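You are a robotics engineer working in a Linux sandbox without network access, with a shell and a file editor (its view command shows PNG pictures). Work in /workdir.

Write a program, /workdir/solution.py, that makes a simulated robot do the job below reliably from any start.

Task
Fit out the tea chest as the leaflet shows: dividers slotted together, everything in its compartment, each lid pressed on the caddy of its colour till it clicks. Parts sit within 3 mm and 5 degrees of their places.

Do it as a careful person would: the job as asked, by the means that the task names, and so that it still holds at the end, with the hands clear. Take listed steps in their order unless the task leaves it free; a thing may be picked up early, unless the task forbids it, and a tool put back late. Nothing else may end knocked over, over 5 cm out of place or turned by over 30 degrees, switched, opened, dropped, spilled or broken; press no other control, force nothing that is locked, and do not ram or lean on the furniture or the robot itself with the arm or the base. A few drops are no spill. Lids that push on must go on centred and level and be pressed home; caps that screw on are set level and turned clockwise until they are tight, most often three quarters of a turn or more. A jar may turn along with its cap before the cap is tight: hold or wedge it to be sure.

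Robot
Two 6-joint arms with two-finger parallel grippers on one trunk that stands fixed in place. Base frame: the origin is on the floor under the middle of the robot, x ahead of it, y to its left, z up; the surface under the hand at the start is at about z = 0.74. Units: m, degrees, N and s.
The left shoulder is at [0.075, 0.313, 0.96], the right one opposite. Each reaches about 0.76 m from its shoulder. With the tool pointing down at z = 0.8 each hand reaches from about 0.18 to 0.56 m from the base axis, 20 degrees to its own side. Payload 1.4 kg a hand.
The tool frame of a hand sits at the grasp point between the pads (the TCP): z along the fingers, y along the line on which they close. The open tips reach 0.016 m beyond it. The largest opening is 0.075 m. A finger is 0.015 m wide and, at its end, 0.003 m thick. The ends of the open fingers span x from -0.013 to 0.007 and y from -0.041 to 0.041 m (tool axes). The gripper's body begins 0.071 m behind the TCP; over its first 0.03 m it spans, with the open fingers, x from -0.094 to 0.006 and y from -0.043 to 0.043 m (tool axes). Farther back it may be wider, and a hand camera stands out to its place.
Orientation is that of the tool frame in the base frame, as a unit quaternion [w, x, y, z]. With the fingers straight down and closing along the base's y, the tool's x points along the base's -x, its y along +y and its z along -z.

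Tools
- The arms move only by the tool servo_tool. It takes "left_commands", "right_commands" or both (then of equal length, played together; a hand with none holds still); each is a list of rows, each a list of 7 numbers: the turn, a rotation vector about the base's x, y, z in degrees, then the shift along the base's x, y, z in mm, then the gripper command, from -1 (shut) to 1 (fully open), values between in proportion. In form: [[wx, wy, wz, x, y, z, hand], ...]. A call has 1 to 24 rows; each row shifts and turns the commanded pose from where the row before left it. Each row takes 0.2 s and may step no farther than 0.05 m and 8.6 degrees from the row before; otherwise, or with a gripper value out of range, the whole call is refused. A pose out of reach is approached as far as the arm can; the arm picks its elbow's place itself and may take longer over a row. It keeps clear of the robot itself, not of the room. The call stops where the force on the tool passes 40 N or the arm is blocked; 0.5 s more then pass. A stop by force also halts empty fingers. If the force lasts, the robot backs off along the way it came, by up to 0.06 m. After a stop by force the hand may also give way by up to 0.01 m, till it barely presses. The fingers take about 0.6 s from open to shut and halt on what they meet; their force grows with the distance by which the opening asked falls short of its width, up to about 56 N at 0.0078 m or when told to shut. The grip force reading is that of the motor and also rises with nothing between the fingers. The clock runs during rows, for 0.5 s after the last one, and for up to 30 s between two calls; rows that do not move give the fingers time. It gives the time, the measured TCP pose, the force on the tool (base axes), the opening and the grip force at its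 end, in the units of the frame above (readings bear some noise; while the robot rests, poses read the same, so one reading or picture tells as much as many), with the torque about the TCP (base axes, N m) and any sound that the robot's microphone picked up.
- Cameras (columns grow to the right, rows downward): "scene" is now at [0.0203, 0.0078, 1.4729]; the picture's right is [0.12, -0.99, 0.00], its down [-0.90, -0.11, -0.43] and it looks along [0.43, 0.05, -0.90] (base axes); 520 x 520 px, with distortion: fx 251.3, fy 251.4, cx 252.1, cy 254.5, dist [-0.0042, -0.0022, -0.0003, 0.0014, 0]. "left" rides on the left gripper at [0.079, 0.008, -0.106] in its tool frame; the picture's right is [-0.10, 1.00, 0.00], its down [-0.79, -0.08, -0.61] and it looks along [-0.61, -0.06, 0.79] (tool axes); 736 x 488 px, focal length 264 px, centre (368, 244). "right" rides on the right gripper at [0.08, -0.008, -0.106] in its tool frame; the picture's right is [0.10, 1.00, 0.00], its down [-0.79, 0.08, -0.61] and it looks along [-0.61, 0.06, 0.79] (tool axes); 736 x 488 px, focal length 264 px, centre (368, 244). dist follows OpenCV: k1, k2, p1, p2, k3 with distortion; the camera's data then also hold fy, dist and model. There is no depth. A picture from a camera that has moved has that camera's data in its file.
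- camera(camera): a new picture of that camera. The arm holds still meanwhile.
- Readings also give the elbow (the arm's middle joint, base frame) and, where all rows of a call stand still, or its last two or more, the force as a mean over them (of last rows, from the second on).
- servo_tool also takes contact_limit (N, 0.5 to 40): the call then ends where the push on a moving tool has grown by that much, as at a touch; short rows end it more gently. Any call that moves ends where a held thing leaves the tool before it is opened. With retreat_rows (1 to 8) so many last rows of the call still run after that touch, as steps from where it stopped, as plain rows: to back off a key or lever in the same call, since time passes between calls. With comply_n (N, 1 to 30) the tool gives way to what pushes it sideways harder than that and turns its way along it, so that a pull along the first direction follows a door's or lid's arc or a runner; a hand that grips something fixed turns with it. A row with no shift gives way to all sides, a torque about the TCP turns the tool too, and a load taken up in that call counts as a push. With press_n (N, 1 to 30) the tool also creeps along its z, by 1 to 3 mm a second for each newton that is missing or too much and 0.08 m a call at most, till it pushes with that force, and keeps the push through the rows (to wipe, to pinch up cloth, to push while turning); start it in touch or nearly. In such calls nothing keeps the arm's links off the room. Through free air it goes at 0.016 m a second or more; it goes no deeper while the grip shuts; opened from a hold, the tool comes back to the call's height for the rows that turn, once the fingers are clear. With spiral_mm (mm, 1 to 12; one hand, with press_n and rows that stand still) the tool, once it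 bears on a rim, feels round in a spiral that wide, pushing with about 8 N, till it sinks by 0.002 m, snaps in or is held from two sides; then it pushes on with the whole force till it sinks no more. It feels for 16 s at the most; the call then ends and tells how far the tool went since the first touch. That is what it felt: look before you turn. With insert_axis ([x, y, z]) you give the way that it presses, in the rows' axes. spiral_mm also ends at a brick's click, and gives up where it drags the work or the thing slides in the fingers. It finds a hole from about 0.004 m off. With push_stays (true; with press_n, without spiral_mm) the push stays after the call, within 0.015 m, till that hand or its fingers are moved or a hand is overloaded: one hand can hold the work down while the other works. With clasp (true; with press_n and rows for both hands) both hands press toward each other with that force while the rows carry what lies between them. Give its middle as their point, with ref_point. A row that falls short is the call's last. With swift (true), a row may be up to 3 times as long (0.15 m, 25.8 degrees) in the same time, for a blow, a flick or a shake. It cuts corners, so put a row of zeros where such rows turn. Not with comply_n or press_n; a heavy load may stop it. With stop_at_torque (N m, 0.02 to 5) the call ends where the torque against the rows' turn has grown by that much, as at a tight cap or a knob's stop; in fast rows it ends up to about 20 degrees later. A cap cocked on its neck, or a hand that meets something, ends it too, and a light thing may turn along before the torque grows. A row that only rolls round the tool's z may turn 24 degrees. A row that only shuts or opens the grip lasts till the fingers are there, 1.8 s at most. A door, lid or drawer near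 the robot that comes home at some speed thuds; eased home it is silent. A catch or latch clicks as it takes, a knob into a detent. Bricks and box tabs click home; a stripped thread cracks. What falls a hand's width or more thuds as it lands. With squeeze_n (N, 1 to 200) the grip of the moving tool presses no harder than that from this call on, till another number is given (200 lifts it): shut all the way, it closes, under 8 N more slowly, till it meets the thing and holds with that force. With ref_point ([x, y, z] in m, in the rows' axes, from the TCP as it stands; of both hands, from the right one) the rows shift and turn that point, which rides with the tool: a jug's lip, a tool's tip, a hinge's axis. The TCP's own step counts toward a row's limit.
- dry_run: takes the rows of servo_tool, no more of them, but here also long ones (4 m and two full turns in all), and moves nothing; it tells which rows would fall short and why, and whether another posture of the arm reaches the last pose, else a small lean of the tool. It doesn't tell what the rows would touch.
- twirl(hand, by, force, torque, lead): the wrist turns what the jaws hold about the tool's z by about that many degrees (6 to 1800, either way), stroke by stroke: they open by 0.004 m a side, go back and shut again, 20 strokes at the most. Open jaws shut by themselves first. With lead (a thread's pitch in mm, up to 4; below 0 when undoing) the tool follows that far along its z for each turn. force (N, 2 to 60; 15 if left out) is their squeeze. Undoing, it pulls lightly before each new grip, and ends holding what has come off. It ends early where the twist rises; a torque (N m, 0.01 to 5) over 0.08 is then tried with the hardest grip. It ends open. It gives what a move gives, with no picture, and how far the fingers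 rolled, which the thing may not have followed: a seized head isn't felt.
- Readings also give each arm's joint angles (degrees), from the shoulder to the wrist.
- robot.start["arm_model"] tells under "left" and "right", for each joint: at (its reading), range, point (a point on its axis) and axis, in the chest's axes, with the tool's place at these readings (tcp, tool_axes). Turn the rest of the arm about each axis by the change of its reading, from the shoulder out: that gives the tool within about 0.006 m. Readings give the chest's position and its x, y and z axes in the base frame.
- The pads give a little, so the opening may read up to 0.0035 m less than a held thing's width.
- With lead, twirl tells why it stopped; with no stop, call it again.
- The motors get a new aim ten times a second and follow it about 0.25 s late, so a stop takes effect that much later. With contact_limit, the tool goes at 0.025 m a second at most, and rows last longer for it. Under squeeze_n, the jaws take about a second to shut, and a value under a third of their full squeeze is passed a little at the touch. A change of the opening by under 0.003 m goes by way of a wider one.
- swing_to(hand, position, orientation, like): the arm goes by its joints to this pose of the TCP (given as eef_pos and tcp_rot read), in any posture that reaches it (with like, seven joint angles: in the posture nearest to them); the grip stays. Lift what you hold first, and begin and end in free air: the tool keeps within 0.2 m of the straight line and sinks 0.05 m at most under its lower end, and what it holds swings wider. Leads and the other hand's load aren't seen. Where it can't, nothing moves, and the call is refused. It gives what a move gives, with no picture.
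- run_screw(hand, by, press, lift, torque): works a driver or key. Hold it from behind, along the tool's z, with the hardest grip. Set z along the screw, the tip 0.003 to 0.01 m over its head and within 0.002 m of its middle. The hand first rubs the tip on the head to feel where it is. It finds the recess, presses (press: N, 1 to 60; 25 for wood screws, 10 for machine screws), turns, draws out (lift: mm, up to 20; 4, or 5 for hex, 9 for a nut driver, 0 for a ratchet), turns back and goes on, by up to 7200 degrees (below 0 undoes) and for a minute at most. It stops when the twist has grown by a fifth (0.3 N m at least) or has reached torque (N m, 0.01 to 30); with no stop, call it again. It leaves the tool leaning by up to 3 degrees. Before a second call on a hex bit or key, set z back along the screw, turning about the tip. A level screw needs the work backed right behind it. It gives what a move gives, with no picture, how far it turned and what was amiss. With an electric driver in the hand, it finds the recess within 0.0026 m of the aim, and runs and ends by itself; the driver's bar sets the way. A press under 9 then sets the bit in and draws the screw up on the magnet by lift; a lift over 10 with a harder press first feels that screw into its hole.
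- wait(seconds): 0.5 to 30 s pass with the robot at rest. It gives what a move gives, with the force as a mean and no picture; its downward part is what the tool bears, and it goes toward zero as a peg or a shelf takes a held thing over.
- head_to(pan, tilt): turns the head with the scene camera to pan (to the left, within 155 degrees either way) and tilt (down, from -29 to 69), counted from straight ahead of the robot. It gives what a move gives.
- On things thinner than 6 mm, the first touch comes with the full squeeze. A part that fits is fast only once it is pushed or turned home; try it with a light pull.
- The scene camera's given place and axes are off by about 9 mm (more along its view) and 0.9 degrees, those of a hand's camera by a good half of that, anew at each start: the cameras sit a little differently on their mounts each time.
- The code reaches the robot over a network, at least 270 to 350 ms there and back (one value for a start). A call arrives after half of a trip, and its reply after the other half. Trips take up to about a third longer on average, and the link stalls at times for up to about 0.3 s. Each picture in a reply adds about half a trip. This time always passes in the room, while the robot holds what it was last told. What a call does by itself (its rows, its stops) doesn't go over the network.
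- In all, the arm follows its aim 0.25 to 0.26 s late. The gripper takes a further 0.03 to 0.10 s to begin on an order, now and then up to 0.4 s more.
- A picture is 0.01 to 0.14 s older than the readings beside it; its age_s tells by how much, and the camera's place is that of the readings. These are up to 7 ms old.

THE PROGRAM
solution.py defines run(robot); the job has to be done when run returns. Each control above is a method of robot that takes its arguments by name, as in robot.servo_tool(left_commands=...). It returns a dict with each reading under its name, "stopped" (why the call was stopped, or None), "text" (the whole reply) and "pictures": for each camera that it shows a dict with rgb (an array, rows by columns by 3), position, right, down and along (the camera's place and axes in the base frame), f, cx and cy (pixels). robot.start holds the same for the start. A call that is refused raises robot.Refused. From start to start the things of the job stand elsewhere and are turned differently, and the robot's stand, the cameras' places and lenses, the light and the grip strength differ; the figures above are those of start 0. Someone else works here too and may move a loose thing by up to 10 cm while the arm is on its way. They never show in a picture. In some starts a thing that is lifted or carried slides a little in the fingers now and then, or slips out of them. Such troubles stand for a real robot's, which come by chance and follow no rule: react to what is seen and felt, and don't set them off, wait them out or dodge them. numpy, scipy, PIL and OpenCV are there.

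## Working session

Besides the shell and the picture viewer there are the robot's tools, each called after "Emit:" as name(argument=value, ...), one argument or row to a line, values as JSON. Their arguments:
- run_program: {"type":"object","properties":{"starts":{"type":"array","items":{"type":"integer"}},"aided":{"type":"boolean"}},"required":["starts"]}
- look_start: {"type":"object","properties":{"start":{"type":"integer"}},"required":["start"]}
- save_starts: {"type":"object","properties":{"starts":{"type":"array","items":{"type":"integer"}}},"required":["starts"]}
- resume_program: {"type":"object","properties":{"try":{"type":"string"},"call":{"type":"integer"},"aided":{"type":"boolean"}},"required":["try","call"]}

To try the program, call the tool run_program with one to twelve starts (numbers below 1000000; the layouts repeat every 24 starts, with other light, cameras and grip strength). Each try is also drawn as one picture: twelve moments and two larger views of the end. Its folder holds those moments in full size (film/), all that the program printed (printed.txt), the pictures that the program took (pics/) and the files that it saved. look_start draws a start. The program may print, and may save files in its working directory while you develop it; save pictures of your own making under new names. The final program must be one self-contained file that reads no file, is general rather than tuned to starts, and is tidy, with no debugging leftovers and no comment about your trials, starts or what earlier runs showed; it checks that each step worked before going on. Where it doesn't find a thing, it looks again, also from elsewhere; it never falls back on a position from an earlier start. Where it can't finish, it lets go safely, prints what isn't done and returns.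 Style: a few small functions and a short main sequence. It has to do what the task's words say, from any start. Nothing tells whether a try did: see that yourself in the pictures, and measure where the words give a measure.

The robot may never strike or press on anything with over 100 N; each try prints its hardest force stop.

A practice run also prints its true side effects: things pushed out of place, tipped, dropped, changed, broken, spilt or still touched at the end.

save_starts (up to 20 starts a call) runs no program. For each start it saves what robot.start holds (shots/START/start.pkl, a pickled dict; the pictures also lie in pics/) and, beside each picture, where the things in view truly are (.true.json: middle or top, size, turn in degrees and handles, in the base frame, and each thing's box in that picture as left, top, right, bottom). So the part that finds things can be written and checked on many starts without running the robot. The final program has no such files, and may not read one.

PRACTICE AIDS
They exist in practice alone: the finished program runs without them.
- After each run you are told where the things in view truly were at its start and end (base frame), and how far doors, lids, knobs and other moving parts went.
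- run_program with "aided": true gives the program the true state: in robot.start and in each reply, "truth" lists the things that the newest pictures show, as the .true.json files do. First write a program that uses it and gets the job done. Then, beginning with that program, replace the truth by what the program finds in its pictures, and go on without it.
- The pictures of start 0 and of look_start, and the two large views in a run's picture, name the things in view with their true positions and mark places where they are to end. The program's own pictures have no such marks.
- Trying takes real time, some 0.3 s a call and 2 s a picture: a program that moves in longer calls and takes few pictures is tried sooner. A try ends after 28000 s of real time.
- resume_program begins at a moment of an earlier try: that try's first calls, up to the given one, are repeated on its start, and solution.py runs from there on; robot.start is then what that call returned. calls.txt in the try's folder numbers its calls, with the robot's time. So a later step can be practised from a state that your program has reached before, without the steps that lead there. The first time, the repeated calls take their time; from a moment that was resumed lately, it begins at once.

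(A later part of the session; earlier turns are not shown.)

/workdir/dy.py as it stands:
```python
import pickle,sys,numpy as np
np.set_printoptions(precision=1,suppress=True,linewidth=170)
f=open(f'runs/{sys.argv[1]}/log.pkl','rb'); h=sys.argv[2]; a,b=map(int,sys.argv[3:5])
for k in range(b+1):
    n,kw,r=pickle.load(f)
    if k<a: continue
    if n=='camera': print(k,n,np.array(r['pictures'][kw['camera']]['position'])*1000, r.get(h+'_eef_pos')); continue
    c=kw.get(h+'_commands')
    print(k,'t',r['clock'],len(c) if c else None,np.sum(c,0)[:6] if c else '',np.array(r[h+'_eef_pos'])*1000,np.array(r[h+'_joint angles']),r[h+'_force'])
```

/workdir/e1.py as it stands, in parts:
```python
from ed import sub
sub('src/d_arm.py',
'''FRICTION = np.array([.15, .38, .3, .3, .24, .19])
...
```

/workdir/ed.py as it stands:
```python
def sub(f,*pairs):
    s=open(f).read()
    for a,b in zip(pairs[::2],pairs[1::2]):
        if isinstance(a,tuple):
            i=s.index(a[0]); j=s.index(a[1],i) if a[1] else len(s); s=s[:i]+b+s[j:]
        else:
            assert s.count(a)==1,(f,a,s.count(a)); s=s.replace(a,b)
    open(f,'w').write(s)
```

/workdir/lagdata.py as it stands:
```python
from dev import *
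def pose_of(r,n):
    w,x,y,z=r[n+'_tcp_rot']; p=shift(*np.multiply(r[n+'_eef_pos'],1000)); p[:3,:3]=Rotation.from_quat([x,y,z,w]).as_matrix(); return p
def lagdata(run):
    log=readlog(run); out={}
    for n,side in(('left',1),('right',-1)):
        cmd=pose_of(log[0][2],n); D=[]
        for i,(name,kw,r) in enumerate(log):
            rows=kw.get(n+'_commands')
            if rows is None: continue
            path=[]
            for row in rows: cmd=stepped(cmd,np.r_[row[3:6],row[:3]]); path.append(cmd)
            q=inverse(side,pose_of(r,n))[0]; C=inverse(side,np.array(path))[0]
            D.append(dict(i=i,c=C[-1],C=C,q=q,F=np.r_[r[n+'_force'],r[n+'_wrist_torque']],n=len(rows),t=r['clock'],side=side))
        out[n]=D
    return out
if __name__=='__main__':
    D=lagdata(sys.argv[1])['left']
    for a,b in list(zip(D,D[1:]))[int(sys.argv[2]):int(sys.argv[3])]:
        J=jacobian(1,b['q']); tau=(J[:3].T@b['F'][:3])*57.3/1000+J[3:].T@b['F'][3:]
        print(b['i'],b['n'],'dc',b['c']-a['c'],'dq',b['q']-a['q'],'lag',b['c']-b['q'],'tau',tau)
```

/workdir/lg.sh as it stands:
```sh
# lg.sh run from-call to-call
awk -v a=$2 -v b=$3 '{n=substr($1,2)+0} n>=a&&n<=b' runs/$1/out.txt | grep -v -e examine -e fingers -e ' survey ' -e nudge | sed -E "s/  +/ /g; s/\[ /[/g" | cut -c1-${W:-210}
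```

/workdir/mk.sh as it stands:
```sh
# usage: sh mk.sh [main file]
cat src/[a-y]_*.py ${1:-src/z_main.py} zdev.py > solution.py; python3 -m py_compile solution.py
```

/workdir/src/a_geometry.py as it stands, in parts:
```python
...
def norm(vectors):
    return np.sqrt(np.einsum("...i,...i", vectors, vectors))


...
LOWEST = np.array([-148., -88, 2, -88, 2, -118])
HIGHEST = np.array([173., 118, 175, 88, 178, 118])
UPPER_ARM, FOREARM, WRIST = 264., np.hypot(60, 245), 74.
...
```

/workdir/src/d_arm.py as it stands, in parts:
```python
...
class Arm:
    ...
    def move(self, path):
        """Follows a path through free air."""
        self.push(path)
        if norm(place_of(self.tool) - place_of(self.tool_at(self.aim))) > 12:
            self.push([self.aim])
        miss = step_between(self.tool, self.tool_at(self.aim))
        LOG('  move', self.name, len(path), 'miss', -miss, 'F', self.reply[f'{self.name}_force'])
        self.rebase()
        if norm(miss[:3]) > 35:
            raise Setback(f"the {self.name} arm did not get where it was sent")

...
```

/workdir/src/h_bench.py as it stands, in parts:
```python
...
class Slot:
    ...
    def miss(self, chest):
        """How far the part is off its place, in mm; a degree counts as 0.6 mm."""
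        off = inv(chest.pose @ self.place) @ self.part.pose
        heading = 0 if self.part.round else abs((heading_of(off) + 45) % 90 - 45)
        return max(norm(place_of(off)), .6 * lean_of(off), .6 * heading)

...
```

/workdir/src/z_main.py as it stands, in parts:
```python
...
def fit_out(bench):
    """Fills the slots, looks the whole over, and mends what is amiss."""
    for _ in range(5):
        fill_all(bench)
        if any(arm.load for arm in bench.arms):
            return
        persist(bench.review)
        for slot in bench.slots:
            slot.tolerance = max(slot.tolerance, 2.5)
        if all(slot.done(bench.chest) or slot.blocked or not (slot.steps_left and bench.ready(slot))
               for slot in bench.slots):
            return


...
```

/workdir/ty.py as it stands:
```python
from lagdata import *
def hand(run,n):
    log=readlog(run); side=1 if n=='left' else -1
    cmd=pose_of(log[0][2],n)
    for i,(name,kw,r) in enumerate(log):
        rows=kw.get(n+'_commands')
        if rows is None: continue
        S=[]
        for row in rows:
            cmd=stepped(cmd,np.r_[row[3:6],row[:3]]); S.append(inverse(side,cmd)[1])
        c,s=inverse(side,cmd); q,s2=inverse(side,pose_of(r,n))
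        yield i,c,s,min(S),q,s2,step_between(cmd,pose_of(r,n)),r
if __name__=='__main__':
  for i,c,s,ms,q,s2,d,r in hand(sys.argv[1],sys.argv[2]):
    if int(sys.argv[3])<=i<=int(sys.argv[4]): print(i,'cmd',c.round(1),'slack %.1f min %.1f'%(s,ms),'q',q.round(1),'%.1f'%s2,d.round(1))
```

```bash
cd /workdir && python3 ty.py 023_start110 left 699 706; python3 dy.py 023_start110 left 701 705 | cut -c1-110; grep -H "  move " runs/023*/out.txt | sed -E 's/  +/ /g' | awk -F'[][]' '{split($4,a," "); if (a[3]<-9) n++; m++} END {print n, m}';  W=150 sh lg.sh 021_start70 648 656
```

```text
699 cmd [-20.3  68.6  42.4  13.2  94.5   2. ] slack 16.1 min 14.0 q [-20.3  68.6  41.4  13.9  94.5   1.8] 15.0 [ 1.   1.   5.7  0.2 -0.2  0. ]
701 cmd [-18.7  68.2  54.   -1.4  96.3   2.1] slack 31.4 min 20.3 q [-18.7  68.1  52.8  -0.9  96.3   1.9] 29.7 [ 3.5  1.2  8.9  0.4 -0.7 -0.1]
703 cmd [-19.4  67.4  56.   -2.8  96.3   3.1] slack 34.7 min 34.7 q [-19.1  68.   55.6  -2.3  96.3   2.9] 33.9 [ 0.3 -3.5 -5.1 -0.1  0.7 -0.4]
704 cmd [-19.1  68.2  56.5  -2.6  96.    3.2] slack 35.4 min 35.4 q [-19.   68.   56.3  -2.7  96.1   2.9] 35.2 [ 1.9 -0.9  4.   0.4 -0.3 -0.2]
705 cmd [-19.1  62.1  53.8   5.4  96.1   3.2] slack 31.2 min 31.2 q [-19.   62.5  54.4   5.1  96.2   3. ] 32.2 [-1.9 -0.8 -7.4 -0.   0.7 -0.1]
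706 cmd [-24.5  65.9  47.5   8.   73.7 -10.4] slack 22.2 min 22.2 q [-24.3  65.2  48.2   7.5  73.8 -10.2] 23.1 [ 0.9 -1.1  5.1  0.1 -0.5  0.1]
701 t 1134.7 5 [  2.   -3.    0.    3.1 -13.5 -35.4] [709.3 537.9 826.5] [-18.7  68.1   0.   52.8  -0.8  96.3 
702 camera [587.3 489.3 810. ] None
703 t 1136.3 1 [-0.7 -0.5  1.2 -4.8  5.5 -1.2] [701.3 538.6 811.3] [-19.1  68.    0.   55.6  -2.3  96.1   2.8]
704 t 1137.3 1 [ -0.7   1.3  -0.5  -3.   -4.9 -13. ] [699.9 536.3 807.4] [-19.   68.    0.   56.2  -2.5  96.1 
705 t 1139.6 7 [ 0.3 -0.7 -0.   1.5 -0.3 64.6] [697.6 536.1 860.6] [-19.   62.5   0.   54.4   5.1  96.1   2.9]
14 2443
[652 p185 t1213] SETBACK something holds the left hand up
[654 p185 t1216] move left 4 miss [-4.96 2.91 -17.84 1.09 1.8 -0.01] F [1.2, 1.0, -2.9]
[654 p185 t1216] destination True [458.87 27.8 747.96 -0. 0.3 -38.6 ] tilt 14.62 margin 32.64
[655 p185 t1218] move left 3 miss [0.11 1.06 2.65 -0.04 -0.16 -0.28] F [0.2, -0.4, -2.2]
[656 p186 t1218] chest left [-0.02 0.39 1.19 0.27 0.31 0.22] q 0.88 shown 0.42 [0.35 0.33 0.37 0.15 0.16 0.12]
[656 p186 t1218] load white jar [0.26 -0.06 -0.4 0.03 0.06 -0.02] q 0.68 0.76 shown 1.00 [0.36 0.33 0.43 0.24 0.22 0.59]
[656 p186 t1218] TRUTH held white jar [-28.71 -53.86 94.41 -0.07 -0.28 -39.59] []
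```

```bash
cd /workdir && cat runs/023_start78/printed.txt | head -20; ls runs/023_start78/film | head -20; ls runs/ | grep -v start | tail; grep -h FINAL runs/023_start78/out.txt | tail -10; grep -h -e "  standing blue" -e "review blue" runs/023_start78/out.txt | sed -E "s/  +/ /g" | cut -c1-140
```

```text
00_0s.png
01_29s.png
02_87s.png
03_140s.png
04_222s.png
05_311s.png
06_479s.png
07_661s.png
08_815s.png
09_952s.png
10_1176s.png
11_1315s.png
[789 p222 t1314] FINAL green closed caddy at y = 112 mm [ 0.47  0.2  -0.07  0.01  0.01 31.48]
[789 p222 t1314] FINAL yellow closed caddy at y = 56 mm [ 0.23  0.74 -0.    0.02  0.   33.23]
[789 p222 t1314] FINAL red closed caddy at y = 0 mm [-1.05  0.02 -0.07  0.01  0.01 39.58]
[789 p222 t1314] FINAL blue closed caddy at y = -56 mm [-0.79 -2.09 -0.05  0.01  0.02 38.3 ]
[789 p222 t1314] FINAL purple closed caddy at y = -112 mm [-0.99  1.79 -0.03 -0.01  0.03 47.09]
[789 p222 t1314] FINAL pink carton at y = 0 mm [-0.38  0.3  -0.01  0.02  0.    0.22]
[789 p222 t1314] FINAL amber jar at y = -112 mm [ 0.8   0.47 -0.16  0.01 -0.02 38.59]
[789 p222 t1314] FINAL white jar at y = -56 mm [ 0.2   0.19  0.02  0.   -0.01 39.36]
[789 p222 t1314] FINAL white jar at y = 56 mm [-1.07 -2.17  0.03  0.01 -0.02 48.88]
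[789 p222 t1314] FINAL amber jar at y = 112 mm [  0.11   0.71  -0.1   -0.01   0.   -44.37]
[405 p137 t652] standing blue caddy [ 27.71 -55.09 7.97 -0.03 0.05 41.44] q 0.87 0.72 shown 0.67
[524 p167 t838] standing blue caddy [ 27.61 -55.12 8.15 -0.02 0.04 42.25] q 0.89 0.61 shown 0.56
[537 p169 t858] standing blue closed caddy [ 28.53 -54.8 7.91 0.01 -0.01 38.35] q 0.73 0.74 shown 0.44
[548 p171 t870] standing blue closed caddy [ 27.85 -57.78 8.09 -0.04 -0. 37.63] q 0.73 0.88 shown 0.59
[789 p222 t1314] standing blue closed caddy [ 27.47 -59.93 8.04 0.01 -0. 38.15] q 0.25 0.95 shown 0.06
[789 p222 t1314] standing blue closed caddy [ 27.85 -57.78 8. -0. 0. 37.63] q 0.00 0.00 shown 0.00
[789 p222 t1314] standing blue closed caddy [ 27.26 -57.97 8. 0.01 0.01 38.16] q 0.91 0.94 shown 0.29
[789 p222 t1314] standing blue closed caddy [ 27.18 -58.15 7.92 0.01 0.02 38.37] q 0.93 0.99 shown 0.40
[789 p222 t1314] TRUTH review blue closed caddy [ 27.21 -58.09 7.95 0.01 0.02 38.3 ] []
```

```bash
cd /workdir && python3 - <<'E'
from ed import sub
sub('src/a_geometry.py',"HIGHEST = np.array([173., 118, 175, 88, 178, 118])","HIGHEST = np.array([173., 118, 175, 85, 178, 118])")
sub('src/d_arm.py',"norm(miss[:3]) > 35","norm(miss[:3]) > 28")
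sub('src/z_main.py',"max(slot.tolerance, 2.5)","max(slot.tolerance, 2.3)")
E
sed -n 1,74p src/a_geometry.py; cat src/b_shapes.py
```

```text
"""Fits out the tea chest: dividers, caddies, lids, then the jars and the carton.

Lengths are in mm, angles in degrees, and a pose is a 4 x 4 matrix in the base frame.
The arms' readings are only roughly true, so each arm is first calibrated against the
chest, and every grasp and placement is then aimed from pictures of the hand cameras.
"""
import contextlib
import copy
import itertools

import cv2
import numpy as np
from scipy.optimize import least_squares
from scipy.spatial.transform import Rotation

cv2.setNumThreads(1)
X, Y, Z = 0, 1, 2
RANDOM = np.random.default_rng(1)


class Setback(Exception):
    """A step did not work out and has to be planned anew."""


# ---------------------------------------------------------------- geometry

def shift(x=0., y=0., z=0.):
    poses = np.tile(np.eye(4), np.broadcast(x, y, z).shape + (1, 1))
    poses[..., X, 3], poses[..., Y, 3], poses[..., Z, 3] = x, y, z
    return poses


def turn(axis, angle):
    angle = np.radians(angle)
    a, b = (axis + 1) % 3, (axis + 2) % 3
    poses = np.tile(np.eye(4), angle.shape + (1, 1))
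    poses[..., a, a] = poses[..., b, b] = np.cos(angle)
    poses[..., b, a], poses[..., a, b] = np.sin(angle), -np.sin(angle)
    return poses


def twist(vector):
    """The pose(s) of a shift and a rotation vector, given as six numbers."""
    vector = np.array(vector, float)
    poses = shift(*vector[..., :3].T)
    poses[..., :3, :3] = Rotation.from_rotvec(vector[..., 3:], degrees=True).as_matrix()
    return poses


def untwist(pose):
    rotation = Rotation.from_matrix(pose[..., :3, :3]).as_rotvec(degrees=True)
    return np.concatenate([pose[..., :3, 3], rotation], -1)


def inv(pose):
    return np.linalg.inv(pose)


def norm(vectors):
    return np.sqrt(np.einsum("...i,...i", vectors, vectors))


def unit(vectors):
    return vectors / np.maximum(norm(vectors), 1e-9)[..., None]


def place_of(pose):
    return pose[..., :3, 3]


def rotate(pose, vectors):
    return vectors @ np.swapaxes(pose[..., :3, :3], -1, -2)




# ---------------------------------------------------------------- shapes

# Colours as hue, its spread, and the ranges of saturation and of brightness (table = 1).
COLOURS = {
    "brown": (25, 9, (.17, .8), (.04, .85)), "wood": (44, 6, (.35, 1.15), (.15, 1.6)),
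    "green": (136, 22, (.3, 9), (.08, 9)), "yellow": (55, 7, (.85, 9), (.15, 9)),
    "red": (4, 9, (.55, 9), (.15, 9)), "blue": (211, 16, (.35, 9), (.08, 9)),
    "purple": (280, 18, (.25, 9), (.08, 9)), "pink": (-24, 13, (.2, .75), (.2, 9)),
    "amber": (41, 7, (.95, 9), (.15, 9)), "dark": (0, 999, (-1, .6), (-1, .33)),
    "white": (0, 999, (-1, .2), (.4, 9)), "honey": (39, 6, (.5, 9), (.15, 9)),
    "grey": (0, 999, (-1, .45), (-1, .52)),
}
EDGE_STEP = 3.
CIRCLE = turn(Z, np.arange(0, 360, 8))[:, :3, X]


def samples(points, along, outward, colour):
    """Edge samples as rows: point, direction, the side facing out, and the colour inside."""
    rows = np.empty((len(points), 10))
    rows[:, :3], rows[:, 3:6], rows[:, 6:9] = points, along, outward
    rows[:, 9] = list(COLOURS).index(colour) if colour else -1
    return [rows]


def line(start, end, outward, colour=None, step=EDGE_STEP):
    span = np.subtract(end, start)
    count = int(np.clip(norm(span) / step, 2, 50))
    return samples(start + np.outer((np.arange(count) + .5) / count, span), unit(span), outward, colour)


def box_edges(eye, low, high, colour):
    """The edges of a box that show from the eye; those of its outline bear its colour."""
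    corners, edges = np.array([low, high], float), []
    for along, i, j in itertools.product(range(3), (0, 1), (0, 1)):
        a, b = (along + 1) % 3, (along + 2) % 3
        ends, outward = corners.copy(), np.zeros(3)
        ends[:, a], ends[:, b] = corners[i, a], corners[j, b]
        outward[a], outward[b] = 2 * i - 1, 2 * j - 1
        ray = eye - ends.mean(0)
        widths = (ray * outward)[[a, b]] * (corners[1] - corners[0])[[b, a]] / (ray @ ray)
        if widths.min() > .012:
            edges += line(*ends, outward, step=2 * EDGE_STEP)
        elif widths.max() > 0 > widths.min():
            edges += line(*ends, outward, colour)
    return edges


def rim_edges(eye, radius, height, up, colour, cap=None, flat=True):
    """The circle that ends a cylinder at its top (up = 1) or foot; if flat, an end face shows."""
    points, along = CIRCLE * radius + [0, 0, height], np.cross([0, 0, 1], CIRCLE)
    near = np.sum((eye - points) * CIRCLE, 1) > 0
    if not flat or (eye[Z] - height) * up <= 0:
        return samples(points[near], along[near], (0, 0, up), colour)
    return (samples(points[near], along[near], CIRCLE[near], None if cap == colour else cap)
            + samples(points[~near], along[~near], CIRCLE[~near], cap))


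def wall_edges(eye, radius, low, high, colour):
    """The two straight outlines of a cylinder."""
    if norm(eye[:2]) < 1.2 * radius:
        return []
    edges, spread = [], np.arccos(radius / norm(eye[:2]))
    for angle in np.arctan2(eye[Y], eye[X]) + np.array([spread, -spread]):
        radial = np.array([np.cos(angle), np.sin(angle), 0])
        edges += line(radial * radius + [0, 0, low], radial * radius + [0, 0, high], radial, colour)
    return edges


def chest_edges(eye, colour):
    edges = box_edges(eye, (-64.85, -149, 0), (64.85, 149, 45.2), colour)
    if -65 - eye[X] > .25 * norm(eye) ** 2 / 200:
        corners = np.array([(-65.6, y, z) for y, z in ((-40, 11.6), (40, 11.6), (40, 34.7), (-40, 34.7))])
        for start, end in zip(corners, np.roll(corners, 1, 0)):
            edges += line(start, end, (start + end) / 2 - corners.mean(0), "wood")
    return edges


def long_edges(eye, colour):
    return box_edges(eye, (-141.5, -2, 0), (141.5, 2, 38), colour)


def short_edges(eye, colour):
    return box_edges(eye, (-57.5, -2, 0), (57.5, 2, 38), colour)


def carton_edges(eye, colour):
    return box_edges(eye, (-23.3, -23.3, 0), (23.3, 23.3, 57.8), colour)


def lid_edges(eye, colour):
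    return (wall_edges(eye, 23.75, 0, 15, colour) + rim_edges(eye, 23.7, -.6, -1, colour, colour)
            + rim_edges(eye, 23.15, 15.3, 1, colour, colour))


def tin_edges(eye, colour):
    """A caddy's body, with the label round its waist."""
    return (rim_edges(eye, 22.9, 1.2, -1, colour) + wall_edges(eye, 23, 1, 10, colour)
            + rim_edges(eye, 23, 11.65, 1, colour, flat=False) + wall_edges(eye, 23, 12, 33, None)
            + rim_edges(eye, 23, 33.45, -1, colour, flat=False) + wall_edges(eye, 23, 34, 48, colour))


def caddy_edges(eye, colour):
    return (tin_edges(eye, colour) + rim_edges(eye, 23, 48.8, 1, colour, flat=False)
            + wall_edges(eye, 21.5, 50, 58, None) + rim_edges(eye, 19.65, 59.5, 1, None, "dark"))


def closed_caddy_edges(eye, colour):
    return (tin_edges(eye, colour) + wall_edges(eye, 23.75, 50, 65, colour)
            + rim_edges(eye, 23.15, 65.3, 1, colour, colour))


def jar_edges(eye, colour):
    body, cap, top, label, radius, crown = colour, colour, colour, [], 20.35, (19.85, 57.1)
    if colour == "amber":
        body, cap, top, radius, crown = "honey", "dark", "grey", 20, (19.35, 57.4)
        label = rim_edges(eye, 21.2, 11.9, 1, body, flat=False) + rim_edges(eye, 21.2, 30.2, -1, body, flat=False)
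    return (rim_edges(eye, 21, 1.2, -1, body, body) + wall_edges(eye, 21.2, 1, 11, body) + label
            + wall_edges(eye, 21.2, 12, 30, None) + wall_edges(eye, 21.2, 31, 41, body)
            + rim_edges(eye, radius, 45.3, -1, cap, flat=False) + wall_edges(eye, radius, 46, 56, cap)
            + rim_edges(eye, *crown, 1, top, top))


# Each kind's edges, its size, and whether it is round. Its origin is the middle of its foot.
KINDS = {
    "chest": (chest_edges, (130, 298, 45), False),
    "long divider": (long_edges, (283, 4, 38), False),
    "short divider": (short_edges, (115, 4, 38), False),
    "carton": (carton_edges, (47, 47, 58), False),
    "caddy": (caddy_edges, (46, 46, 60), True),
    "lid": (lid_edges, (48, 48, 16), True),
    "closed caddy": (closed_caddy_edges, (48, 48, 66), True),
    "jar": (jar_edges, (42, 42, 58), True),
}

# A finger's cross-sections: place along the tool's z, back edge along x, thickness.
FINGER = np.array([(16, -3, 2.9), (0, -17, 5.7), (-10.6, -28, 7.6), (-36, -53, 18.3),
                   (-46.5, -71, 22.6), (-58, -94, 23.5), (-70, -94, 24)])
FINGER_FRONT = 6.9
FULL_OPENING = 75.


def finger_sections(opening):
    """The corners of both fingers' cross-sections, as [finger, section, corner, xyz]."""
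    return np.array([[[(x, side * (opening / 2 + y), z)
                       for x in (FINGER_FRONT, back) for y in (0, thickness)]
                      for z, back, thickness in FINGER] for side in (-1, 1)])


def finger_edges(opening):
    """The fingers' outlines as their own camera sees them."""
    edges = []
    for side, finger in zip((-1, 1), finger_sections(opening)):
        edges += line(finger[0, 1], finger[2, 1], (0, side, 0), "dark", 2)
        edges += line(finger[2, 1], finger[4, 1], (0, side, 0), "dark")
        edges += line((-14.5, side * opening / 2, 3), (-46, side * (opening / 2 + 2.2), -28),
                      (0, -side, 0), "dark")
    return edges


def hand_points(opening):
    """Points on the fingers, the gripper's body, the wrist and the camera, in the tool frame."""
    sections = finger_sections(opening)
    tips = [sections[:, 0] + share * (sections[:, 1] - sections[:, 0]) for share in (.3, .6)]
    sections = np.concatenate([np.stack(tips, 1), sections, (sections[:, 2:3] + sections[:, 3:4]) / 2], 1)
    middles = (sections[:, :, :2] + sections[:, :, 2:]) / 2
    body = grid((-94, -44, 7), (-44, 0, 44), (-71, -100))
    wrist = grid((-76, -12), (-32, 32), (-150, -200))
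    camera = grid([66], (-22, 22), (-98, -128)), grid([94], (-22, 0, 22), (-98, -113, -128))
    return np.vstack([sections.reshape(-1, 3), middles.reshape(-1, 3), *map(np.transpose, (body, wrist, *camera))])


def hand_solids(tool, opening):
    """Boxes that hold a hand, to tell what it hides and where another hand cannot go."""
    boxes = [((-44, 0, -86), (51, 45, 17)), ((-44, 0, -170), (34, 34, 70)), ((45, 0, -116), (50, 22, 18))]
    for (tip, _, _), (root, back, thickness) in zip(FINGER[:-1], FINGER[1:]):
        boxes += [(((FINGER_FRONT + back) / 2, side * (opening + thickness) / 2, (tip + root) / 2),
                   ((FINGER_FRONT - back) / 2, thickness / 2, (tip - root) / 2)) for side in (-1, 1)]
    return [(tool @ shift(*at), np.array(half), False) for at, half in boxes]
```

```bash
cd /workdir && cat src/c_vision.py
```

```text
# ---------------------------------------------------------------- vision

class Thing:
    def __init__(self, kind, colour, pose=None):
        self.kind, self.colour, self.pose = kind, colour, pose
        self.stowed, self.last_seen, self.searches, self.taken_at = False, None, 0, None
        self.size, self.round = np.array(KINDS[kind][1], float), KINDS[kind][2]
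        self.tall = self.size[Z] > 50

    def __str__(self):
        return f"{self.colour} {self.kind}"

    def lose(self, reason):
        """Notes that the thing has to be looked for. Returns the setback that this is."""
        if self.pose is not None:
            self.last_seen, self.searches = place_of(self.middle()), 0
        self.pose, self.stowed = None, False
        return Setback(f"the {self} {reason}")

    @property
    def toppled(self):
        return lean_of(self.pose) > 45

    def edges(self, eye):
        return KINDS[self.kind][0](eye, self.colour)

    def middle(self, pose=None):
        return (self.pose if pose is None else pose) @ shift(z=self.size[Z] / 2)

    def corners(self, pose=None):
        """The corners of the box around it, and the middles of the box's long edges."""
        return apply(self.pose if pose is None else pose, np.transpose(grid((-.5, 0, .5), (-.5, .5), (0, 1))) * self.size)

    def bottom(self, pose):
        """The height of its lowest point."""
        half, up = self.size / 2, abs(pose[Z, :3])
        depth = half[Z] * up[Z] + half[X] * norm(up[:2]) if self.round else half @ up
        return self.middle(pose)[Z, 3] - depth

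    def solids(self, pose=None):
        """The boxes or cylinders it is made of: middle pose, half size, whether round."""
        middle = self.middle(pose)
        if self.kind != "chest":
            return [(middle, self.size / 2, self.round)]
        walls = [((x, 0, 0), (5.5, 149, 22.5)) for x in (-59.5, 59.5)]
        walls += [((0, y, 0), (65, 5.5, 22.5)) for y in (-143.5, 143.5)]
        return [(middle @ shift(*at), np.array(half), False) for at, half in walls]


def hidden(eye, points, solids):
    """Which points one of the solids hides from the eye; one that holds the eye does not."""
    if not solids:
        return np.zeros(len(points), bool)
    middles, halves, is_round = map(np.array, zip(*solids))
    local = apply(inv(middles), eye[None])[:, 0]
    inward = inv(middles @ turn(Z, is_round * np.degrees(np.arctan2(local[:, Y], local[:, X]))))
    origin = np.moveaxis(apply(inward, points), -1, 0)
    ray = np.moveaxis(apply(inward, eye[None]), -1, 0) - origin + 1e-6
    centre, half = -origin / ray, halves.T[..., None] / abs(ray)
    first, last = (centre - half).max(0), (centre + half).min(0)
    return ((np.maximum(first, 1.5 / norm(points - eye)) < last) & (last < 1)).any(0)


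def ramp(values, low, high):
    return np.clip((values - low) / (high - low), 0, 1)


def alignment(edges, normals):
    """How well samples of an edge map run across the normals, from -1 to 1."""
    x, y = np.moveaxis(normals, -1, 0)
    return (edges[..., 0] * (x * x - y * y) + edges[..., 1] * 2 * x * y) / (x * x + y * y + 1e-6)


class View:
    """A picture with its camera's pose; colours are counted relative to the table's white."""

    def __init__(self, picture, pose, white):
        self.pose, self.focal = pose, picture["f"]
        self.centre = np.array([picture["cx"], picture["cy"]]) - .5
        self.rgb, self.white = picture["rgb"], white
        self.covered = np.zeros(self.rgb.shape[:2], np.uint8)
        self.maps, self.sketches = None, {}

    def patch(self, pixels=((0, 0), (9999, 9999)), margin=0):
        """The part of the picture around the pixels. Only a patch keeps maps, which are large."""
        if self.maps is not None:
            return self
        size = np.array(self.covered.shape[::-1])
        left, top = corner = np.clip(np.min(pixels, 0) - margin, 0, size - 8).astype(int)
        right, bottom = np.clip(np.max(pixels, 0) + margin, corner + 8, size).astype(int)
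        patch = copy.copy(self)
        patch.rgb, patch.covered = self.rgb[top:bottom, left:right], self.covered[top:bottom, left:right]
        patch.centre, patch.maps = self.centre - corner, {}
        return patch

    def sketch(self, name):
        """A small blurred copy of the named map."""
        if not self.sketches:
            patch = self.patch()
            self.sketches = {key: patch.map(key, 3)[::4, ::4].copy() for key in (*COLOURS, "edges", "curls", "blank")}
        return self.sketches[name]

    def glimpse(self, name, points):
        return self.sample(self.sketch(name), self.project(points) / 4)

    def white_discs(self, middles, radius):
        """How much each of the points looks like the middle of a level white disc."""
        rims = self.project(CIRCLE[::5] * radius, shift(*middles.T))
        normals = (np.roll(rims, 1, 1) - np.roll(rims, -1, 1))[..., ::-1] * np.float32([1, -1])
        return alignment(self.sample(self.sketch("edges"), rims / 4), normals).mean(1) * self.glimpse("blank", middles)

    def project(self, points, poses=np.eye(4)):
        """The pixels of the points, which are given in the frame of a pose or of each of many."""
        seen = (inv(self.pose) @ poses).astype(np.float32)
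        x, y, z = np.moveaxis(seen[..., :3, :3] @ np.float32(points).T + seen[..., :3, 3:], -2, 0)
        scale = self.focal / np.maximum(z, 1)
        return np.stack([np.clip(along * scale + np.float32(centre), -2000, 3000)
                         for along, centre in zip((x, y), self.centre)], -1)

    @staticmethod
    def sample(image, pixels, outside=0.):
        where = pixels.reshape(-1, pixels.shape[-2], 2).astype(np.float32)
        values = cv2.remap(image, where, None, cv2.INTER_LINEAR, borderValue=(outside,) * 4)
        return values.reshape(pixels.shape[:-1] + image.shape[2:])

    def shows(self, pixels):
        return self.sample(self.covered, pixels, 255) == 0

    def cover(self, tool, opening, margin=5):
        """Marks the pixels that the camera's own hand takes up."""
        sections = finger_sections(opening)
        parts = [finger[k:k + 2].reshape(-1, 3) for finger in sections for k in range(len(FINGER) - 1)]
        parts.append(np.transpose(grid((-94, 6), (-44, 44), (-63, -125))))
        mask = np.zeros(self.covered.shape, np.uint8)
        for corners in parts:
            pixels = np.round(self.project(corners, tool)).astype(np.int32)
            cv2.fillConvexPoly(mask, cv2.convexHull(pixels), 255)
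        self.covered = cv2.dilate(mask, np.ones((margin, margin), np.uint8))

    def uncovered(self):
        view = copy.copy(self)
        view.covered = np.zeros_like(self.covered)
        return view

    def map(self, name, blur=0):
        """How much each pixel has the named colour, or else the picture's edges, curls or blanks."""
        if (name, blur) not in self.maps:
            if blur:
                result = cv2.GaussianBlur(self.map(name), (0, 0), blur)
            else:
                result = self.colour_map(*COLOURS[name]) if name in COLOURS else getattr(self, name)()
                result[self.covered > 0] *= name == "smooth"
            self.maps[name, blur] = result
        return self.maps[name, blur]

    def smooth(self):
        return cv2.GaussianBlur(self.rgb / np.float32(self.white), (0, 0), .7)

    def edges(self):
        """The direction of each pixel's edge, as the cosine and sine of twice its angle."""
        smooth = np.log(cv2.GaussianBlur(self.map("smooth"), (0, 0), .6) + .06)
        gx, gy = (cv2.Sobel(smooth, -1, *order, scale=1 / 8) for order in ((1, 0), (0, 1)))
        xx, yy, xy = (cv2.transform(a * b, np.ones((1, 3))) for a, b in ((gx, gx), (gy, gy), (gx, gy)))
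        return np.dstack([xx - yy, 2 * xy]) / (xx + yy + 6e-4)[..., None]

    def curls(self):
        """Where white things have edges that run in many directions."""
        busy = cv2.GaussianBlur(norm(self.map("edges")), (0, 0), 6) - norm(self.map("edges", 6))
        return 3 * busy * self.map("white", 6) ** 2

    def blank(self):
        """Where white things have no edges."""
        return self.map("white") * (1 - norm(self.map("edges")))

    def colour_map(self, hue, spread, saturation, brightness):
        if "hue" not in self.maps:
            red, green, blue = cv2.split(np.log(self.map("smooth") + .04))
            strength, angle = cv2.cartToPolar(red - (green + blue) / 2, (green - blue) * .866)
            self.maps["hue"] = np.degrees(angle), strength, np.exp(cv2.max(red, cv2.max(green, blue))) - .04
        angle, strength, value = self.maps["hue"]
        off = np.abs(angle - hue % 360)
        result = ramp(np.minimum(off, 360 - off), 2 * spread, spread)
        for measure, (low, high) in ((strength, saturation), (value, brightness)):
            result *= ramp(measure, low - .2 * abs(low), low + .2 * abs(low)) * ramp(measure, 1.2 * high, .8 * high)
        return result


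class Outline:
    """The edge samples of a shape at a pose, without those that solids hide from the camera."""

    def __init__(self, view, edges_of, pose, solids=()):
        eye = apply(inv(pose), place_of(view.pose))
        points, along, outward, colours = np.split(np.vstack([np.empty((0, 10)), *edges_of(eye)]), [3, 6, 9], 1)
        across = unit(np.cross(along, points - eye))
        across *= np.where(np.sum(across * outward, 1) < 0, -1, 1)[:, None]
        keep = ~hidden(place_of(view.pose), apply(pose, points), solids)
        keep &= norm(np.cross(along, unit(points - eye))) > .25
        self.total, self.points, self.colours = len(points), points[keep], colours[keep, 0]
        self.across = (across * norm(points - eye)[:, None] / view.focal)[keep]

    def thin(self, count):
        step = len(self.points) // count + 1
        self.points, self.colours, self.across = self.points[::step], self.colours[::step], self.across[::step]
        self.total /= step

    def groups(self):
        return [(name, self.colours == k) for k, name in enumerate(COLOURS) if k in self.colours]

    def rough_score(self, view, poses, blur):
        """How well the blurred picture bears out each of many poses."""
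        inner, outer = (view.project(self.points + side * blur * self.across, poses)
                        for side in (-1, 1))
        score = alignment(view.sample(view.map("edges", blur * .6), (inner + outer) / 2), outer - inner).sum(-1)
        for colour, group in self.groups():
            image = view.map(colour, blur * .6)
            contrast = view.sample(image, inner[:, group]) - view.sample(image, outer[:, group])
            score += contrast.sum(-1) * (.3 if colour in ("white", "grey", "dark") else 1.5)
        return score / self.total

    def match(self, view, pose, reach):
        """Looks across each sample for an edge. Gives its normal, offset, weight and colour."""
        pixels = view.project(self.points, pose)
        normals = unit(view.project(self.points + self.across, pose) - pixels)
        offsets = np.arange(-reach - 1, reach + 1.1, .5)
        track = pixels[:, None] + normals[:, None] * offsets[:, None]
        aside = normals[:, None, ::-1] * [-1.2, 1.2]
        strips = np.array([view.sample(view.map("smooth"), track + k * aside) for k in (-1, 0, 1)])
        profile = strips.mean(0)
        slope = norm(profile[:, 2:] - profile[:, :-2])
        slant = norm(strips[2] - strips[0])[:, 2:-2] / 2.4
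        left, here, right = slope[:, :-2], slope[:, 1:-1], slope[:, 2:]
        strength = here / (profile[:, 2:-2].mean(-1) + .15)
        merit = (here >= left) * (here > right) * (here > 2 * slant) * ramp(strength, .012, .03)
        merit *= strength / (strength + .1) * np.exp(-.5 * (offsets[2:-2] / reach) ** 2)
        tint = np.full(len(pixels), np.nan)
        for colour, group in self.groups():
            inner, outer = (view.sample(view.map(colour), track[group, 2:-2] + k * normals[group, None])
                            for k in (-2, 2))
            merit[group] *= .6 / reach + np.clip(inner - outer, 0, 1)
            tint[group] = inner[:, inner.shape[1] // 2]
        at = np.arange(len(pixels)), merit.argmax(1)
        bulge = np.maximum(2 * here[at] - left[at] - right[at], 1e-6)
        offset = offsets[2:-2][at[1]] + .25 * (right[at] - left[at]) / bulge
        clear = view.shows(track)
        middle = len(offsets) // 2
        shown = clear[:, middle - 4:middle + 5].all(1)
        weight = shown * clear[at[0], at[1] + 2] * (merit[at] > 0) * np.maximum(ramp(strength[at], 0, .08), .3)
        if reach > 4:
            weight *= np.where(np.isnan(tint), .1, ramp(merit[at], 0, .3))
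        return pixels, normals, np.where(weight > 0, offset, 0), weight, shown, tint


class Fit:
    """Fits a shape's edges to a picture.

    The shape may shift and turn about the pivot by about the given spread: six numbers, or
    the spread that an earlier fit has left.
    The result has the pose, the share of the samples that show, the share of these that
    lie on an edge (support) and have their colour (tint), and the remaining spread.
    """

    def __init__(self, view, edges_of, start, pivot, spread, solids=()):
        self.edges_of, self.solids = edges_of, solids
        self.pivot, self.lever = pivot, inv(pivot) @ start
        self.prior = np.diag(spread) if np.ndim(spread) == 1 else spread
        self.pose, self.offset, self.spread = start, np.zeros(6), self.prior
        self.shown = self.support = self.tint = self.quality = 0.
        outline = Outline(view, edges_of, start, solids)
        if len(outline.points) < 8:
            return
        pixels = view.project(outline.points, start)
        swing = view.project(outline.points, self.pose_at(self.prior)) - pixels
        swing = np.median(norm(swing), 1).max()
        self.view = view.patch(pixels, 25 + 2.5 * swing)
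        self.search(outline, swing)
        for reach in (20, 14, 8, 4, 3, 2, 2):
            if reach <= max(4, min(1.5 * swing, np.linalg.eigvalsh(np.cov(pixels.T))[0] ** .5 / 2)):
                self.refine(reach)

    def pose_at(self, offsets):
        return self.pivot @ twist(offsets) @ self.lever

    def found(self):
        """Whether the shape shows where it was expected to be."""
        return self.shown > .1 and self.support > np.interp(self.tint, (.05, .2, .6), (.7, .48, .4))

    def search(self, outline, swing):
        outline.thin(70)
        random, best = np.random.default_rng(0), np.zeros((1, 6))
        for count, width in ((800, 1.2), (350, .3), (200, .12)):
            offsets = best[np.arange(count) % len(best)] + random.normal(size=(count, 6)) @ self.prior * width
            offsets = np.vstack([best, offsets])
            blur = 6 if swing * width > 18 else 3 if swing * width > 5 else 1.5
            score = outline.rough_score(self.view, self.pose_at(offsets), blur)
            best = offsets[np.argsort(.004 * norm(offsets @ inv(self.prior)) ** 2 - score)[:10]]
        self.offset, self.pose = best[0], self.pose_at(best[0])

    def refine(self, reach):
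        outline = Outline(self.view, self.edges_of, self.pose, self.solids)
        if len(outline.points) < 8:
            return
        pixels, normals, found, weight, shown, tint = outline.match(self.view, self.pose, reach)
        stiffness = inv(self.prior.T @ self.prior)
        for _ in range(4):
            poses = self.pose_at(self.offset + .1 * np.eye(7, 6))
            moved = np.sum((self.view.project(outline.points, poses) - pixels) * normals, -1)
            miss, slopes = found - moved[6], (moved[:6] - moved[6]) / .1
            trust = weight / (1 + (miss / (reach * .2)) ** 2) / (reach * .3) ** 2
            information = (slopes * trust) @ slopes.T + stiffness
            pull = slopes @ (trust * miss) - stiffness @ self.offset
            self.offset = self.offset + np.linalg.solve(information, pull)
        self.pose = self.pose_at(self.offset)
        self.spread = np.linalg.cholesky(inv(information) + np.diag([.1] * 3 + [.01] * 3)).T
        self.shown = shown.sum() / outline.total
        self.support = np.sum((weight > 0) & (abs(miss) < .8)) / max(shown.sum(), 12)
        tint = tint[shown & ~np.isnan(tint)]
        self.tint = tint.sum() / max(len(tint), 4)
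        self.quality = self.support * (.3 + .7 * ramp(self.tint, .1, .6))
        self.debug = (pixels - self.view.centre, normals, found, weight, shown, miss)
```

```bash
cd /workdir && cat src/e_survey.py src/f_detect.py
```

```text
# ---------------------------------------------------------------- getting to know the place

def find_chest(robot):
    """The chest, roughly, as the scene camera sees it."""
    picture = robot.camera(camera="scene")["pictures"]["scene"]
    view = View(picture, camera_pose(picture), white_of(picture["rgb"])).patch()
    chest = Thing("chest", "brown")
    fits = [Fit(view, chest.edges, start, start, (60, 60, 8, 1, 1, 5))
            for start in shift(*grid((430, 570), (-150, 0, 150)), TABLE)]
    best = max(fits, key=lambda fit: fit.quality)
    LOG('scene chest', untwist(best.pose), best.quality)
    if best.quality < .4:
        raise Setback("the chest is not to be seen")
    chest.pose = shift(*best.pose[:2, 3], TABLE) @ turn(Z, heading_of(best.pose))
    return chest


def vantages(arm, chest, lowest=CRUISE + 10):
    """Many tool poses that the arm reaches, well above the table and short of the leaflet."""
    bearing, out, height, aim, tilt, roll = RANDOM.uniform(
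        (-75, 200, lowest + 15, -100, -20, -15), (40, 600, 1030, 100, 50, 15), (6000, 6)).T
    tools = (shift(*shoulder(arm.side)[:2], height) @ turn(Z, arm.side * bearing) @ shift(x=out)
             @ pointing(aim, tilt) @ turn(X, roll))
    tools = tools[arm.joints_for(tools)[1] > 6]
    points = apply(tools, hand_points(FULL_OPENING)[::3])
    middle = place_of(chest.pose)
    return tools[(points[..., Z].min(1) > lowest) & (points[..., X].min(1) > 150)
                 & (points[..., X].max(1) < middle[X] + 130)
                 & (abs(points[..., Y] - middle[Y]).max(1) < 530)
                 & ((points[..., Y] * arm.side).min(1) > -150)]


def in_sight(arm, tools, points, margin=15):
    """For each tool pose, which points the open hand's camera would show."""
    picture = arm.robot.start["pictures"][arm.name]
    view = View(picture, np.eye(4), 1.)
    view.cover(inv(arm.mount), FULL_OPENING, 2 * margin)
    view.covered[:margin] = view.covered[:, :margin] = view.covered[:, -margin:] = 255
    return view.shows(view.project(points, inv(tools @ arm.mount)))


def find_fingers(arm, view):
    """Sets the camera's place on the hand by the look of the fingers."""
    start = view.pose @ inv(arm.given_mount)
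    fit = Fit(view.uncovered(), lambda eye: finger_edges(arm.opening), start, view.pose, (5, 5, 6, .4, .4, .4))
    LOG('fingers', arm.name, fit.offset, fit.support)
    return fit.support, inv(fit.pose) @ view.pose


def adjust(arms, chest, sightings):
    """Finds the arms' errors and the chest's pose that best explain where it was seen."""
    size = len(ERROR_SPREAD)
    first = np.array([*chest.pose[:2, 3], heading_of(chest.pose)])

    def unpack(values):
        x, y, heading = first + values[-3:]
        return values[:-3].reshape(-1, size), shift(x, y, TABLE) @ turn(Z, heading)

    def misses(values):
        errors, pose = unpack(values)
        result = [(errors / ERROR_SPREAD).ravel(), values[-3:] / [30, 30, 5]]
        for arm, error in zip(arms, errors):
            if sightings[arm]:
                joints, seen = map(np.array, zip(*sightings[arm]))
                miss = untwist(inv(arm.tool_at(joints, error)) @ pose @ inv(arm.mount @ seen))
                miss = miss / [1.5, 1.5, 1.5, .3, .3, .3]
                result.append((miss / (1 + (miss / 3) ** 2) ** .25).ravel())
        return np.concatenate(result)

    solution = least_squares(misses, np.concatenate([arm.error for arm in arms] + [np.zeros(3)]))
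    errors, chest.pose = unpack(solution.x)
    for arm, error in zip(arms, errors):
        arm.error = error
    return np.sqrt(np.mean(solution.fun[2 * size + 3:] ** 2))


def calibrate(arms, chest):
    """Shows each hand's camera the chest from several postures. Returns the pictures."""
    sightings, views = {arm: [] for arm in arms}, []
    corners = np.transpose(grid((-65, 0, 65), (-149, -75, 0, 75, 149), (0, 45)))
    for arm in arms:
        visited, mounts = [], []
        while len(sightings[arm]) < 6 and len(visited) < 10:
            tools = vantages(arm, chest, CRUISE + (10 if len(sightings[arm]) > 1 else 40))
            shown = in_sight(arm, tools, apply(chest.pose, corners), 25).mean(1)
            distance = norm(place_of(tools @ arm.mount) - place_of(chest.pose))
            joints = arm.joints_for(tools)[0]
            novelty = np.min([norm((joints - other) * [2, 2, 2, 1.5, 1, .5])
                              for other in visited or [joints]], 0)
            choice = np.argmax(np.minimum(novelty, 110) + 500 * shown - np.maximum(distance, 300) * .8)
            visited.append(joints[choice])
            arm.travel(tools[choice])
            view = arm.look()
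            mounts.append(find_fingers(arm, view))
            arm.mount = max(mounts, key=lambda mount: mount[0])[1]
            view.pose = arm.tool @ arm.mount
            view.cover(arm.tool, arm.opening)
            turns = 4.5 if len(sightings[arm]) < 2 else 2
            fit = Fit(view, chest.edges, chest.pose, view.pose, (12, 12, 12, turns, turns, turns))
            fit = Fit(view, chest.edges, fit.pose, fit.pose, (6, 6, 10, 3, 3, 3))
            views.append(view)
            if fit.quality > .7 and fit.shown > .6:
                sightings[arm].append((arm.joints, inv(view.pose) @ fit.pose))
                misfit = adjust(arms, chest, sightings)
                LOG('calib', arm.name, shown[choice], distance[choice], fit.quality, fit.shown, 'misfit', misfit)
        LOG('error', arm.name, arm.error, place_of(arm.mount) - place_of(arm.given_mount), untwist(chest.pose))
        if len(sightings[arm]) < 4:
            raise Setback(f"the {arm.name} camera does not make out the chest")
        arm.park()
    for view in views:
        view.pose = view.arm.tool_at(view.joints) @ view.arm.mount
    return views


def survey(arms, chest, spots, views=()):
    """Takes pictures until each of the spots has been seen twice from near by."""
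    def coverage(arm, tools):
        rays = place_of(tools @ arm.mount)[:, None] - spots
        steepness = unit(rays)[..., Z]
        return (in_sight(arm, tools, spots) * ramp(norm(rays), 520, 340)
                * ramp(steepness, .4, .65) * ramp(steepness, 1.02, .94))

    views = list(views)
    wanted = np.full(len(spots), 1.7)
    for view in views:
        wanted -= coverage(view.arm, view.arm.tool_at(view.joints[None]))[0]
    for arm in arms:
        own = (spots[:, Y] - chest.pose[Y, 3] / 2) * arm.side > 0
        if not own.any():
            continue
        tools = vantages(arm, chest)
        offered = coverage(arm, tools) * own
        for _ in range(6):
            gain = np.minimum(offered, np.maximum(wanted, 0)).sum(1) - norm(arm.joints_for(tools)[0] - arm.joints) * 2e-4 * own.sum()
            choice = np.argmax(gain)
            LOG('survey', arm.name, gain[choice], np.maximum(wanted, 0)[own].sum())
            if gain[choice] < .015 * own.sum():
                break
            arm.travel(tools[choice])
            views.append(arm.look())
            wanted -= coverage(arm, tools[choice:choice + 1])[0]
            offered[norm(place_of(tools) - place_of(tools[choice])) < 50] = 0
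        arm.park()
    return views


def table_spots(chest):
    x, y = grid(np.arange(-215, 300, 35), np.arange(-525, 526, 35))
    spots = np.stack([x, y, np.full(len(x), 30)], 1)
    return spots[(x < 200) | (abs(y) > 190)] + place_of(chest.pose)


# ---------------------------------------------------------------- finding things

SURE = .66


def solids_of(things, but=()):
    return [solid for thing in things if thing.pose is not None and thing not in but
            for solid in thing.solids()]


def distances(points, solids):
    """About how far each point is from the nearest of the solids; below zero inside."""
    columns = np.ascontiguousarray(points.reshape(-1, 3).T)
    nearest = np.full(columns.shape[1], 1e3)
    for middle, half, is_round in solids:
        x, y, z = abs(middle[:3, :3].T @ (columns - middle[:3, 3:]))
        aside = np.sqrt(x * x + y * y) - half[X] if is_round else np.maximum(x - half[X], y - half[Y])
        nearest = np.minimum(nearest, np.maximum(aside, z - half[Z]))
    return nearest.reshape(points.shape[:-1])


def clearness(view, points):
    """How good a look the view has at each point."""
    rays = place_of(view.pose) - points
    return (view.shows(view.project(points)) * ramp(norm(rays), 750, 200) ** 2
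            * ramp(unit(rays)[..., Z], .2, .6))


def likeness(view, thing, spots):
    """How much the view looks as if the thing stood round each of the spots."""
    top = spots + [0, 0, thing.size[Z] * .36]
    if thing.kind == "caddy":
        wall = spots + unit((place_of(view.pose) - spots) * [1, 1, 0]) * thing.size[X] / 2
        return view.glimpse(thing.colour, wall) * (.4 + 2 * view.glimpse("dark", top))
    if thing.colour == "white":
        return view.glimpse("curls", spots) + 6.5 * view.white_discs(top, thing.size[X] / 2 - 1)
    return view.glimpse(thing.colour, spots)


def likely_spots(views, thing, floors):
    """The spots over the floors where the views agree best on the thing's looks."""
    spots = floors + [0, 0, thing.size[Z] * .6]
    votes, weights = 0, .15
    for view in views:
        weight = clearness(view, spots)
        votes, weights = votes + weight * likeness(view, thing, spots), weights + weight
    votes, best = votes / weights, []
    while votes.max() > .04 and len(best) < 60:
        best.append(spots[np.argmax(votes)])
        votes[norm((spots - best[-1]) * [1, 1, 2]) < 30] = 0
    return best


def rests(thing, toppled):
    """The attitudes in which a thing may rest, each with the height of its middle."""
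    width, depth, height = thing.size
    if not toppled:
        headings = [0] if thing.round else np.arange(0, 90 if width == depth else 180, 30)
        return [(turn(Z, heading), height / 2) for heading in headings]
    lying = [(turn(Z, heading) @ turn(X, 90), depth / 2) for heading in np.arange(0, 360, 30)]
    return lying + [(turn(X, 180), height / 2)] * (thing.kind == "lid")


def in_rack(thing, pose):
    """An upright divider stands in a rack on a mat; pictures tell little of its height."""
    return "divider" in thing.kind and lean_of(pose) < 10


def fit_thing(view, thing, pose, slack, lean, solids, heading=None, height=4):
    """Fits a thing that may have shifted by the slack and leant by the angle from the pose."""
    heading = heading or lean
    if in_rack(thing, pose):
        pose, lean, height = shift(*pose[:2, 3], TABLE + MAT) @ turn(Z, heading_of(pose)), .2, .5
    pivot = shift(*place_of(thing.middle(pose))) @ turn(Z, heading_of(pose))
    return Fit(view, thing.edges, pose, pivot, (*np.broadcast_to(slack, 2), height, lean, lean, heading), solids)


def refit(view, thing, pose, slack, solids, height=4):
    """Fits a thing anew. It counts as upright unless a lean fits clearly better."""
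    leaning = fit_thing(view, thing, pose, slack, 1.5 if "divider" in thing.kind else 4, solids, height=height)
    if lean_of(pose) > 45 or "divider" in thing.kind:
        return leaning
    top = place_of(pose @ shift(z=thing.size[Z] * .75))
    level = shift(*top) @ turn(Z, heading_of(pose)) @ shift(z=-thing.size[Z] * .75)
    upright = fit_thing(view, thing, level, slack, .4, solids, 4, height)
    return max(upright, leaning, key=lambda fit: fit.quality + .06 * (fit is upright))


def best_views(views, points, solids, count=3):
    merits = [np.mean(clearness(view, points) * ~hidden(place_of(view.pose), points, solids)) for view in views]
    return [views[k] for k in np.argsort(merits)[::-1][:count] if merits[k] > .04]


def overlaps(thing, pose, solids):
    return distances(place_of(thing.middle(pose)), solids) < min(thing.size) / 2 * (thing.kind != "lid")


def examine(views, thing, spot, toppled, solids):
    """The pose near a spot that fits the thing best, and how well the clearest views agree."""
    slack = (14 + max(thing.size[X] - 50, 0) / 3, 14)
    starts = [shift(*spot) @ shift(z=height - thing.size[Z] * .6) @ attitude @ shift(z=-thing.size[Z] / 2)
              for attitude, height in rests(thing, toppled)]
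    best = None, 0
    for view in best_views(views, spot + CIRCLE[::5] * max(thing.size) * .6, solids, 2):
        patch = view.patch(view.project(spot + CIRCLE * (max(thing.size) + 25)), 30)
        fits = [fit_thing(patch, thing, start, slack, 6, solids, 12) for start in starts]
        fits = [fit for fit in fits if not overlaps(thing, fit.pose, solids)]
        for fit in sorted(fits, key=lambda fit: -fit.quality * fit.shown ** .3)[:2]:
            if fit.quality < .3:
                continue
            checks = [refit(other, thing, fit.pose, (slack[X] - 11, 3), solids, 3)
                      for other in best_views(views, thing.corners(fit.pose), solids)]
            quality = np.average([check.quality for check in checks] + [0],
                                 weights=[check.shown for check in checks] + [.15])
            if quality > best[1]:
                best = max(checks, key=lambda check: check.quality * check.shown).pose, quality
        if best[1] > SURE:
            break
    return best


def detect(views, things, wanted, floors):
    """Looks in the views for the wanted things, large and sure ones first, and sets their poses."""
    spots, results = {}, {}

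    def best_find(thing, least, toppled):
        solids = solids_of(things)
        if str(thing) not in spots:
            spots[str(thing)] = likely_spots(views, thing, floors)
        free = [spot for spot in spots[str(thing)] if distances(spot, solids) > thing.size[Z] / 5]
        best = None, least - .15 * (thing.kind == "long divider")
        for spot in free[:2 if least == SURE and toppled else 7]:
            key = str(thing), toppled, *spot
            if key not in results or results[key][1] and overlaps(thing, results[key][0], solids):
                results[key] = examine(views, thing, spot, toppled, solids)
                LOG('examine', thing, toppled, spot, results[key][1], '' if results[key][0] is None else untwist(thing.middle(results[key][0])))
            if results[key][1] > best[1] and not overlaps(thing, results[key][0], solids):
                best = results[key]
            if best[1] > SURE:
                break
        return best

    groups = [list(group) for _, group in itertools.groupby(wanted, lambda thing: max(thing.size[X], 50))]
    for least, toppled, group in itertools.product((SURE, .54, .42), (False, True), groups):
        for _ in group:
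            finds = [(thing, *best_find(thing, least, toppled)) for thing in group if thing.pose is None
                     and (not toppled or thing.tall or thing.last_seen is not None)]
            finds = [find for find in finds if find[1] is not None]
            if finds:
                thing, thing.pose, _ = max(finds, key=lambda find: find[2] - .1 * (find[0].colour == "white"))


def table_floor(bounds):
    """Points on the table where a thing may lie, on a mat or not."""
    low, high = np.minimum(bounds[:, :2] + [[15, 35], [-35, -35]], 860)
    return np.transpose(grid(np.linspace(low[X], high[X], 115), np.linspace(low[Y], high[Y], 210), [TABLE + MAT / 2]))


def chest_floors(chest):
    """Points on the chest and on the parts in it, where a dropped thing may come to lie."""
    return apply(chest.pose, np.transpose(grid(np.arange(-60, 61, 5), np.arange(-145, 146, 5), (46, 65))))


def table_bounds(views, chest):
    """The lowest and the highest corner of the room over the table, found by its pale top."""
    bounds = np.array([place_of(chest.pose)] * 2) + [[0, 0, 0], [0, 0, 1000]]
    for end, axis in itertools.product((0, 1), (X, Y)):
        out, aside = grid(np.arange(170, 800, 4), np.arange(-150, 151, 50) * (3 - 2 * axis))
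        points = place_of(chest.pose) + np.outer(out * (2 * end - 1), np.eye(3)[axis]) + np.outer(aside, np.eye(3)[1 - axis])
        weights = np.array([clearness(view, points) for view in views])
        pale = np.sum(weights * [view.glimpse("white", points) for view in views], 0)
        excess = (2 * pale - weights.sum(0) - .01) / (weights.sum(0) + .01)
        bounds[end, axis] += (2 * end - 1) * (170 + 4 * np.argmax(np.cumsum(excess.reshape(-1, 7).sum(1))))
    return bounds
```

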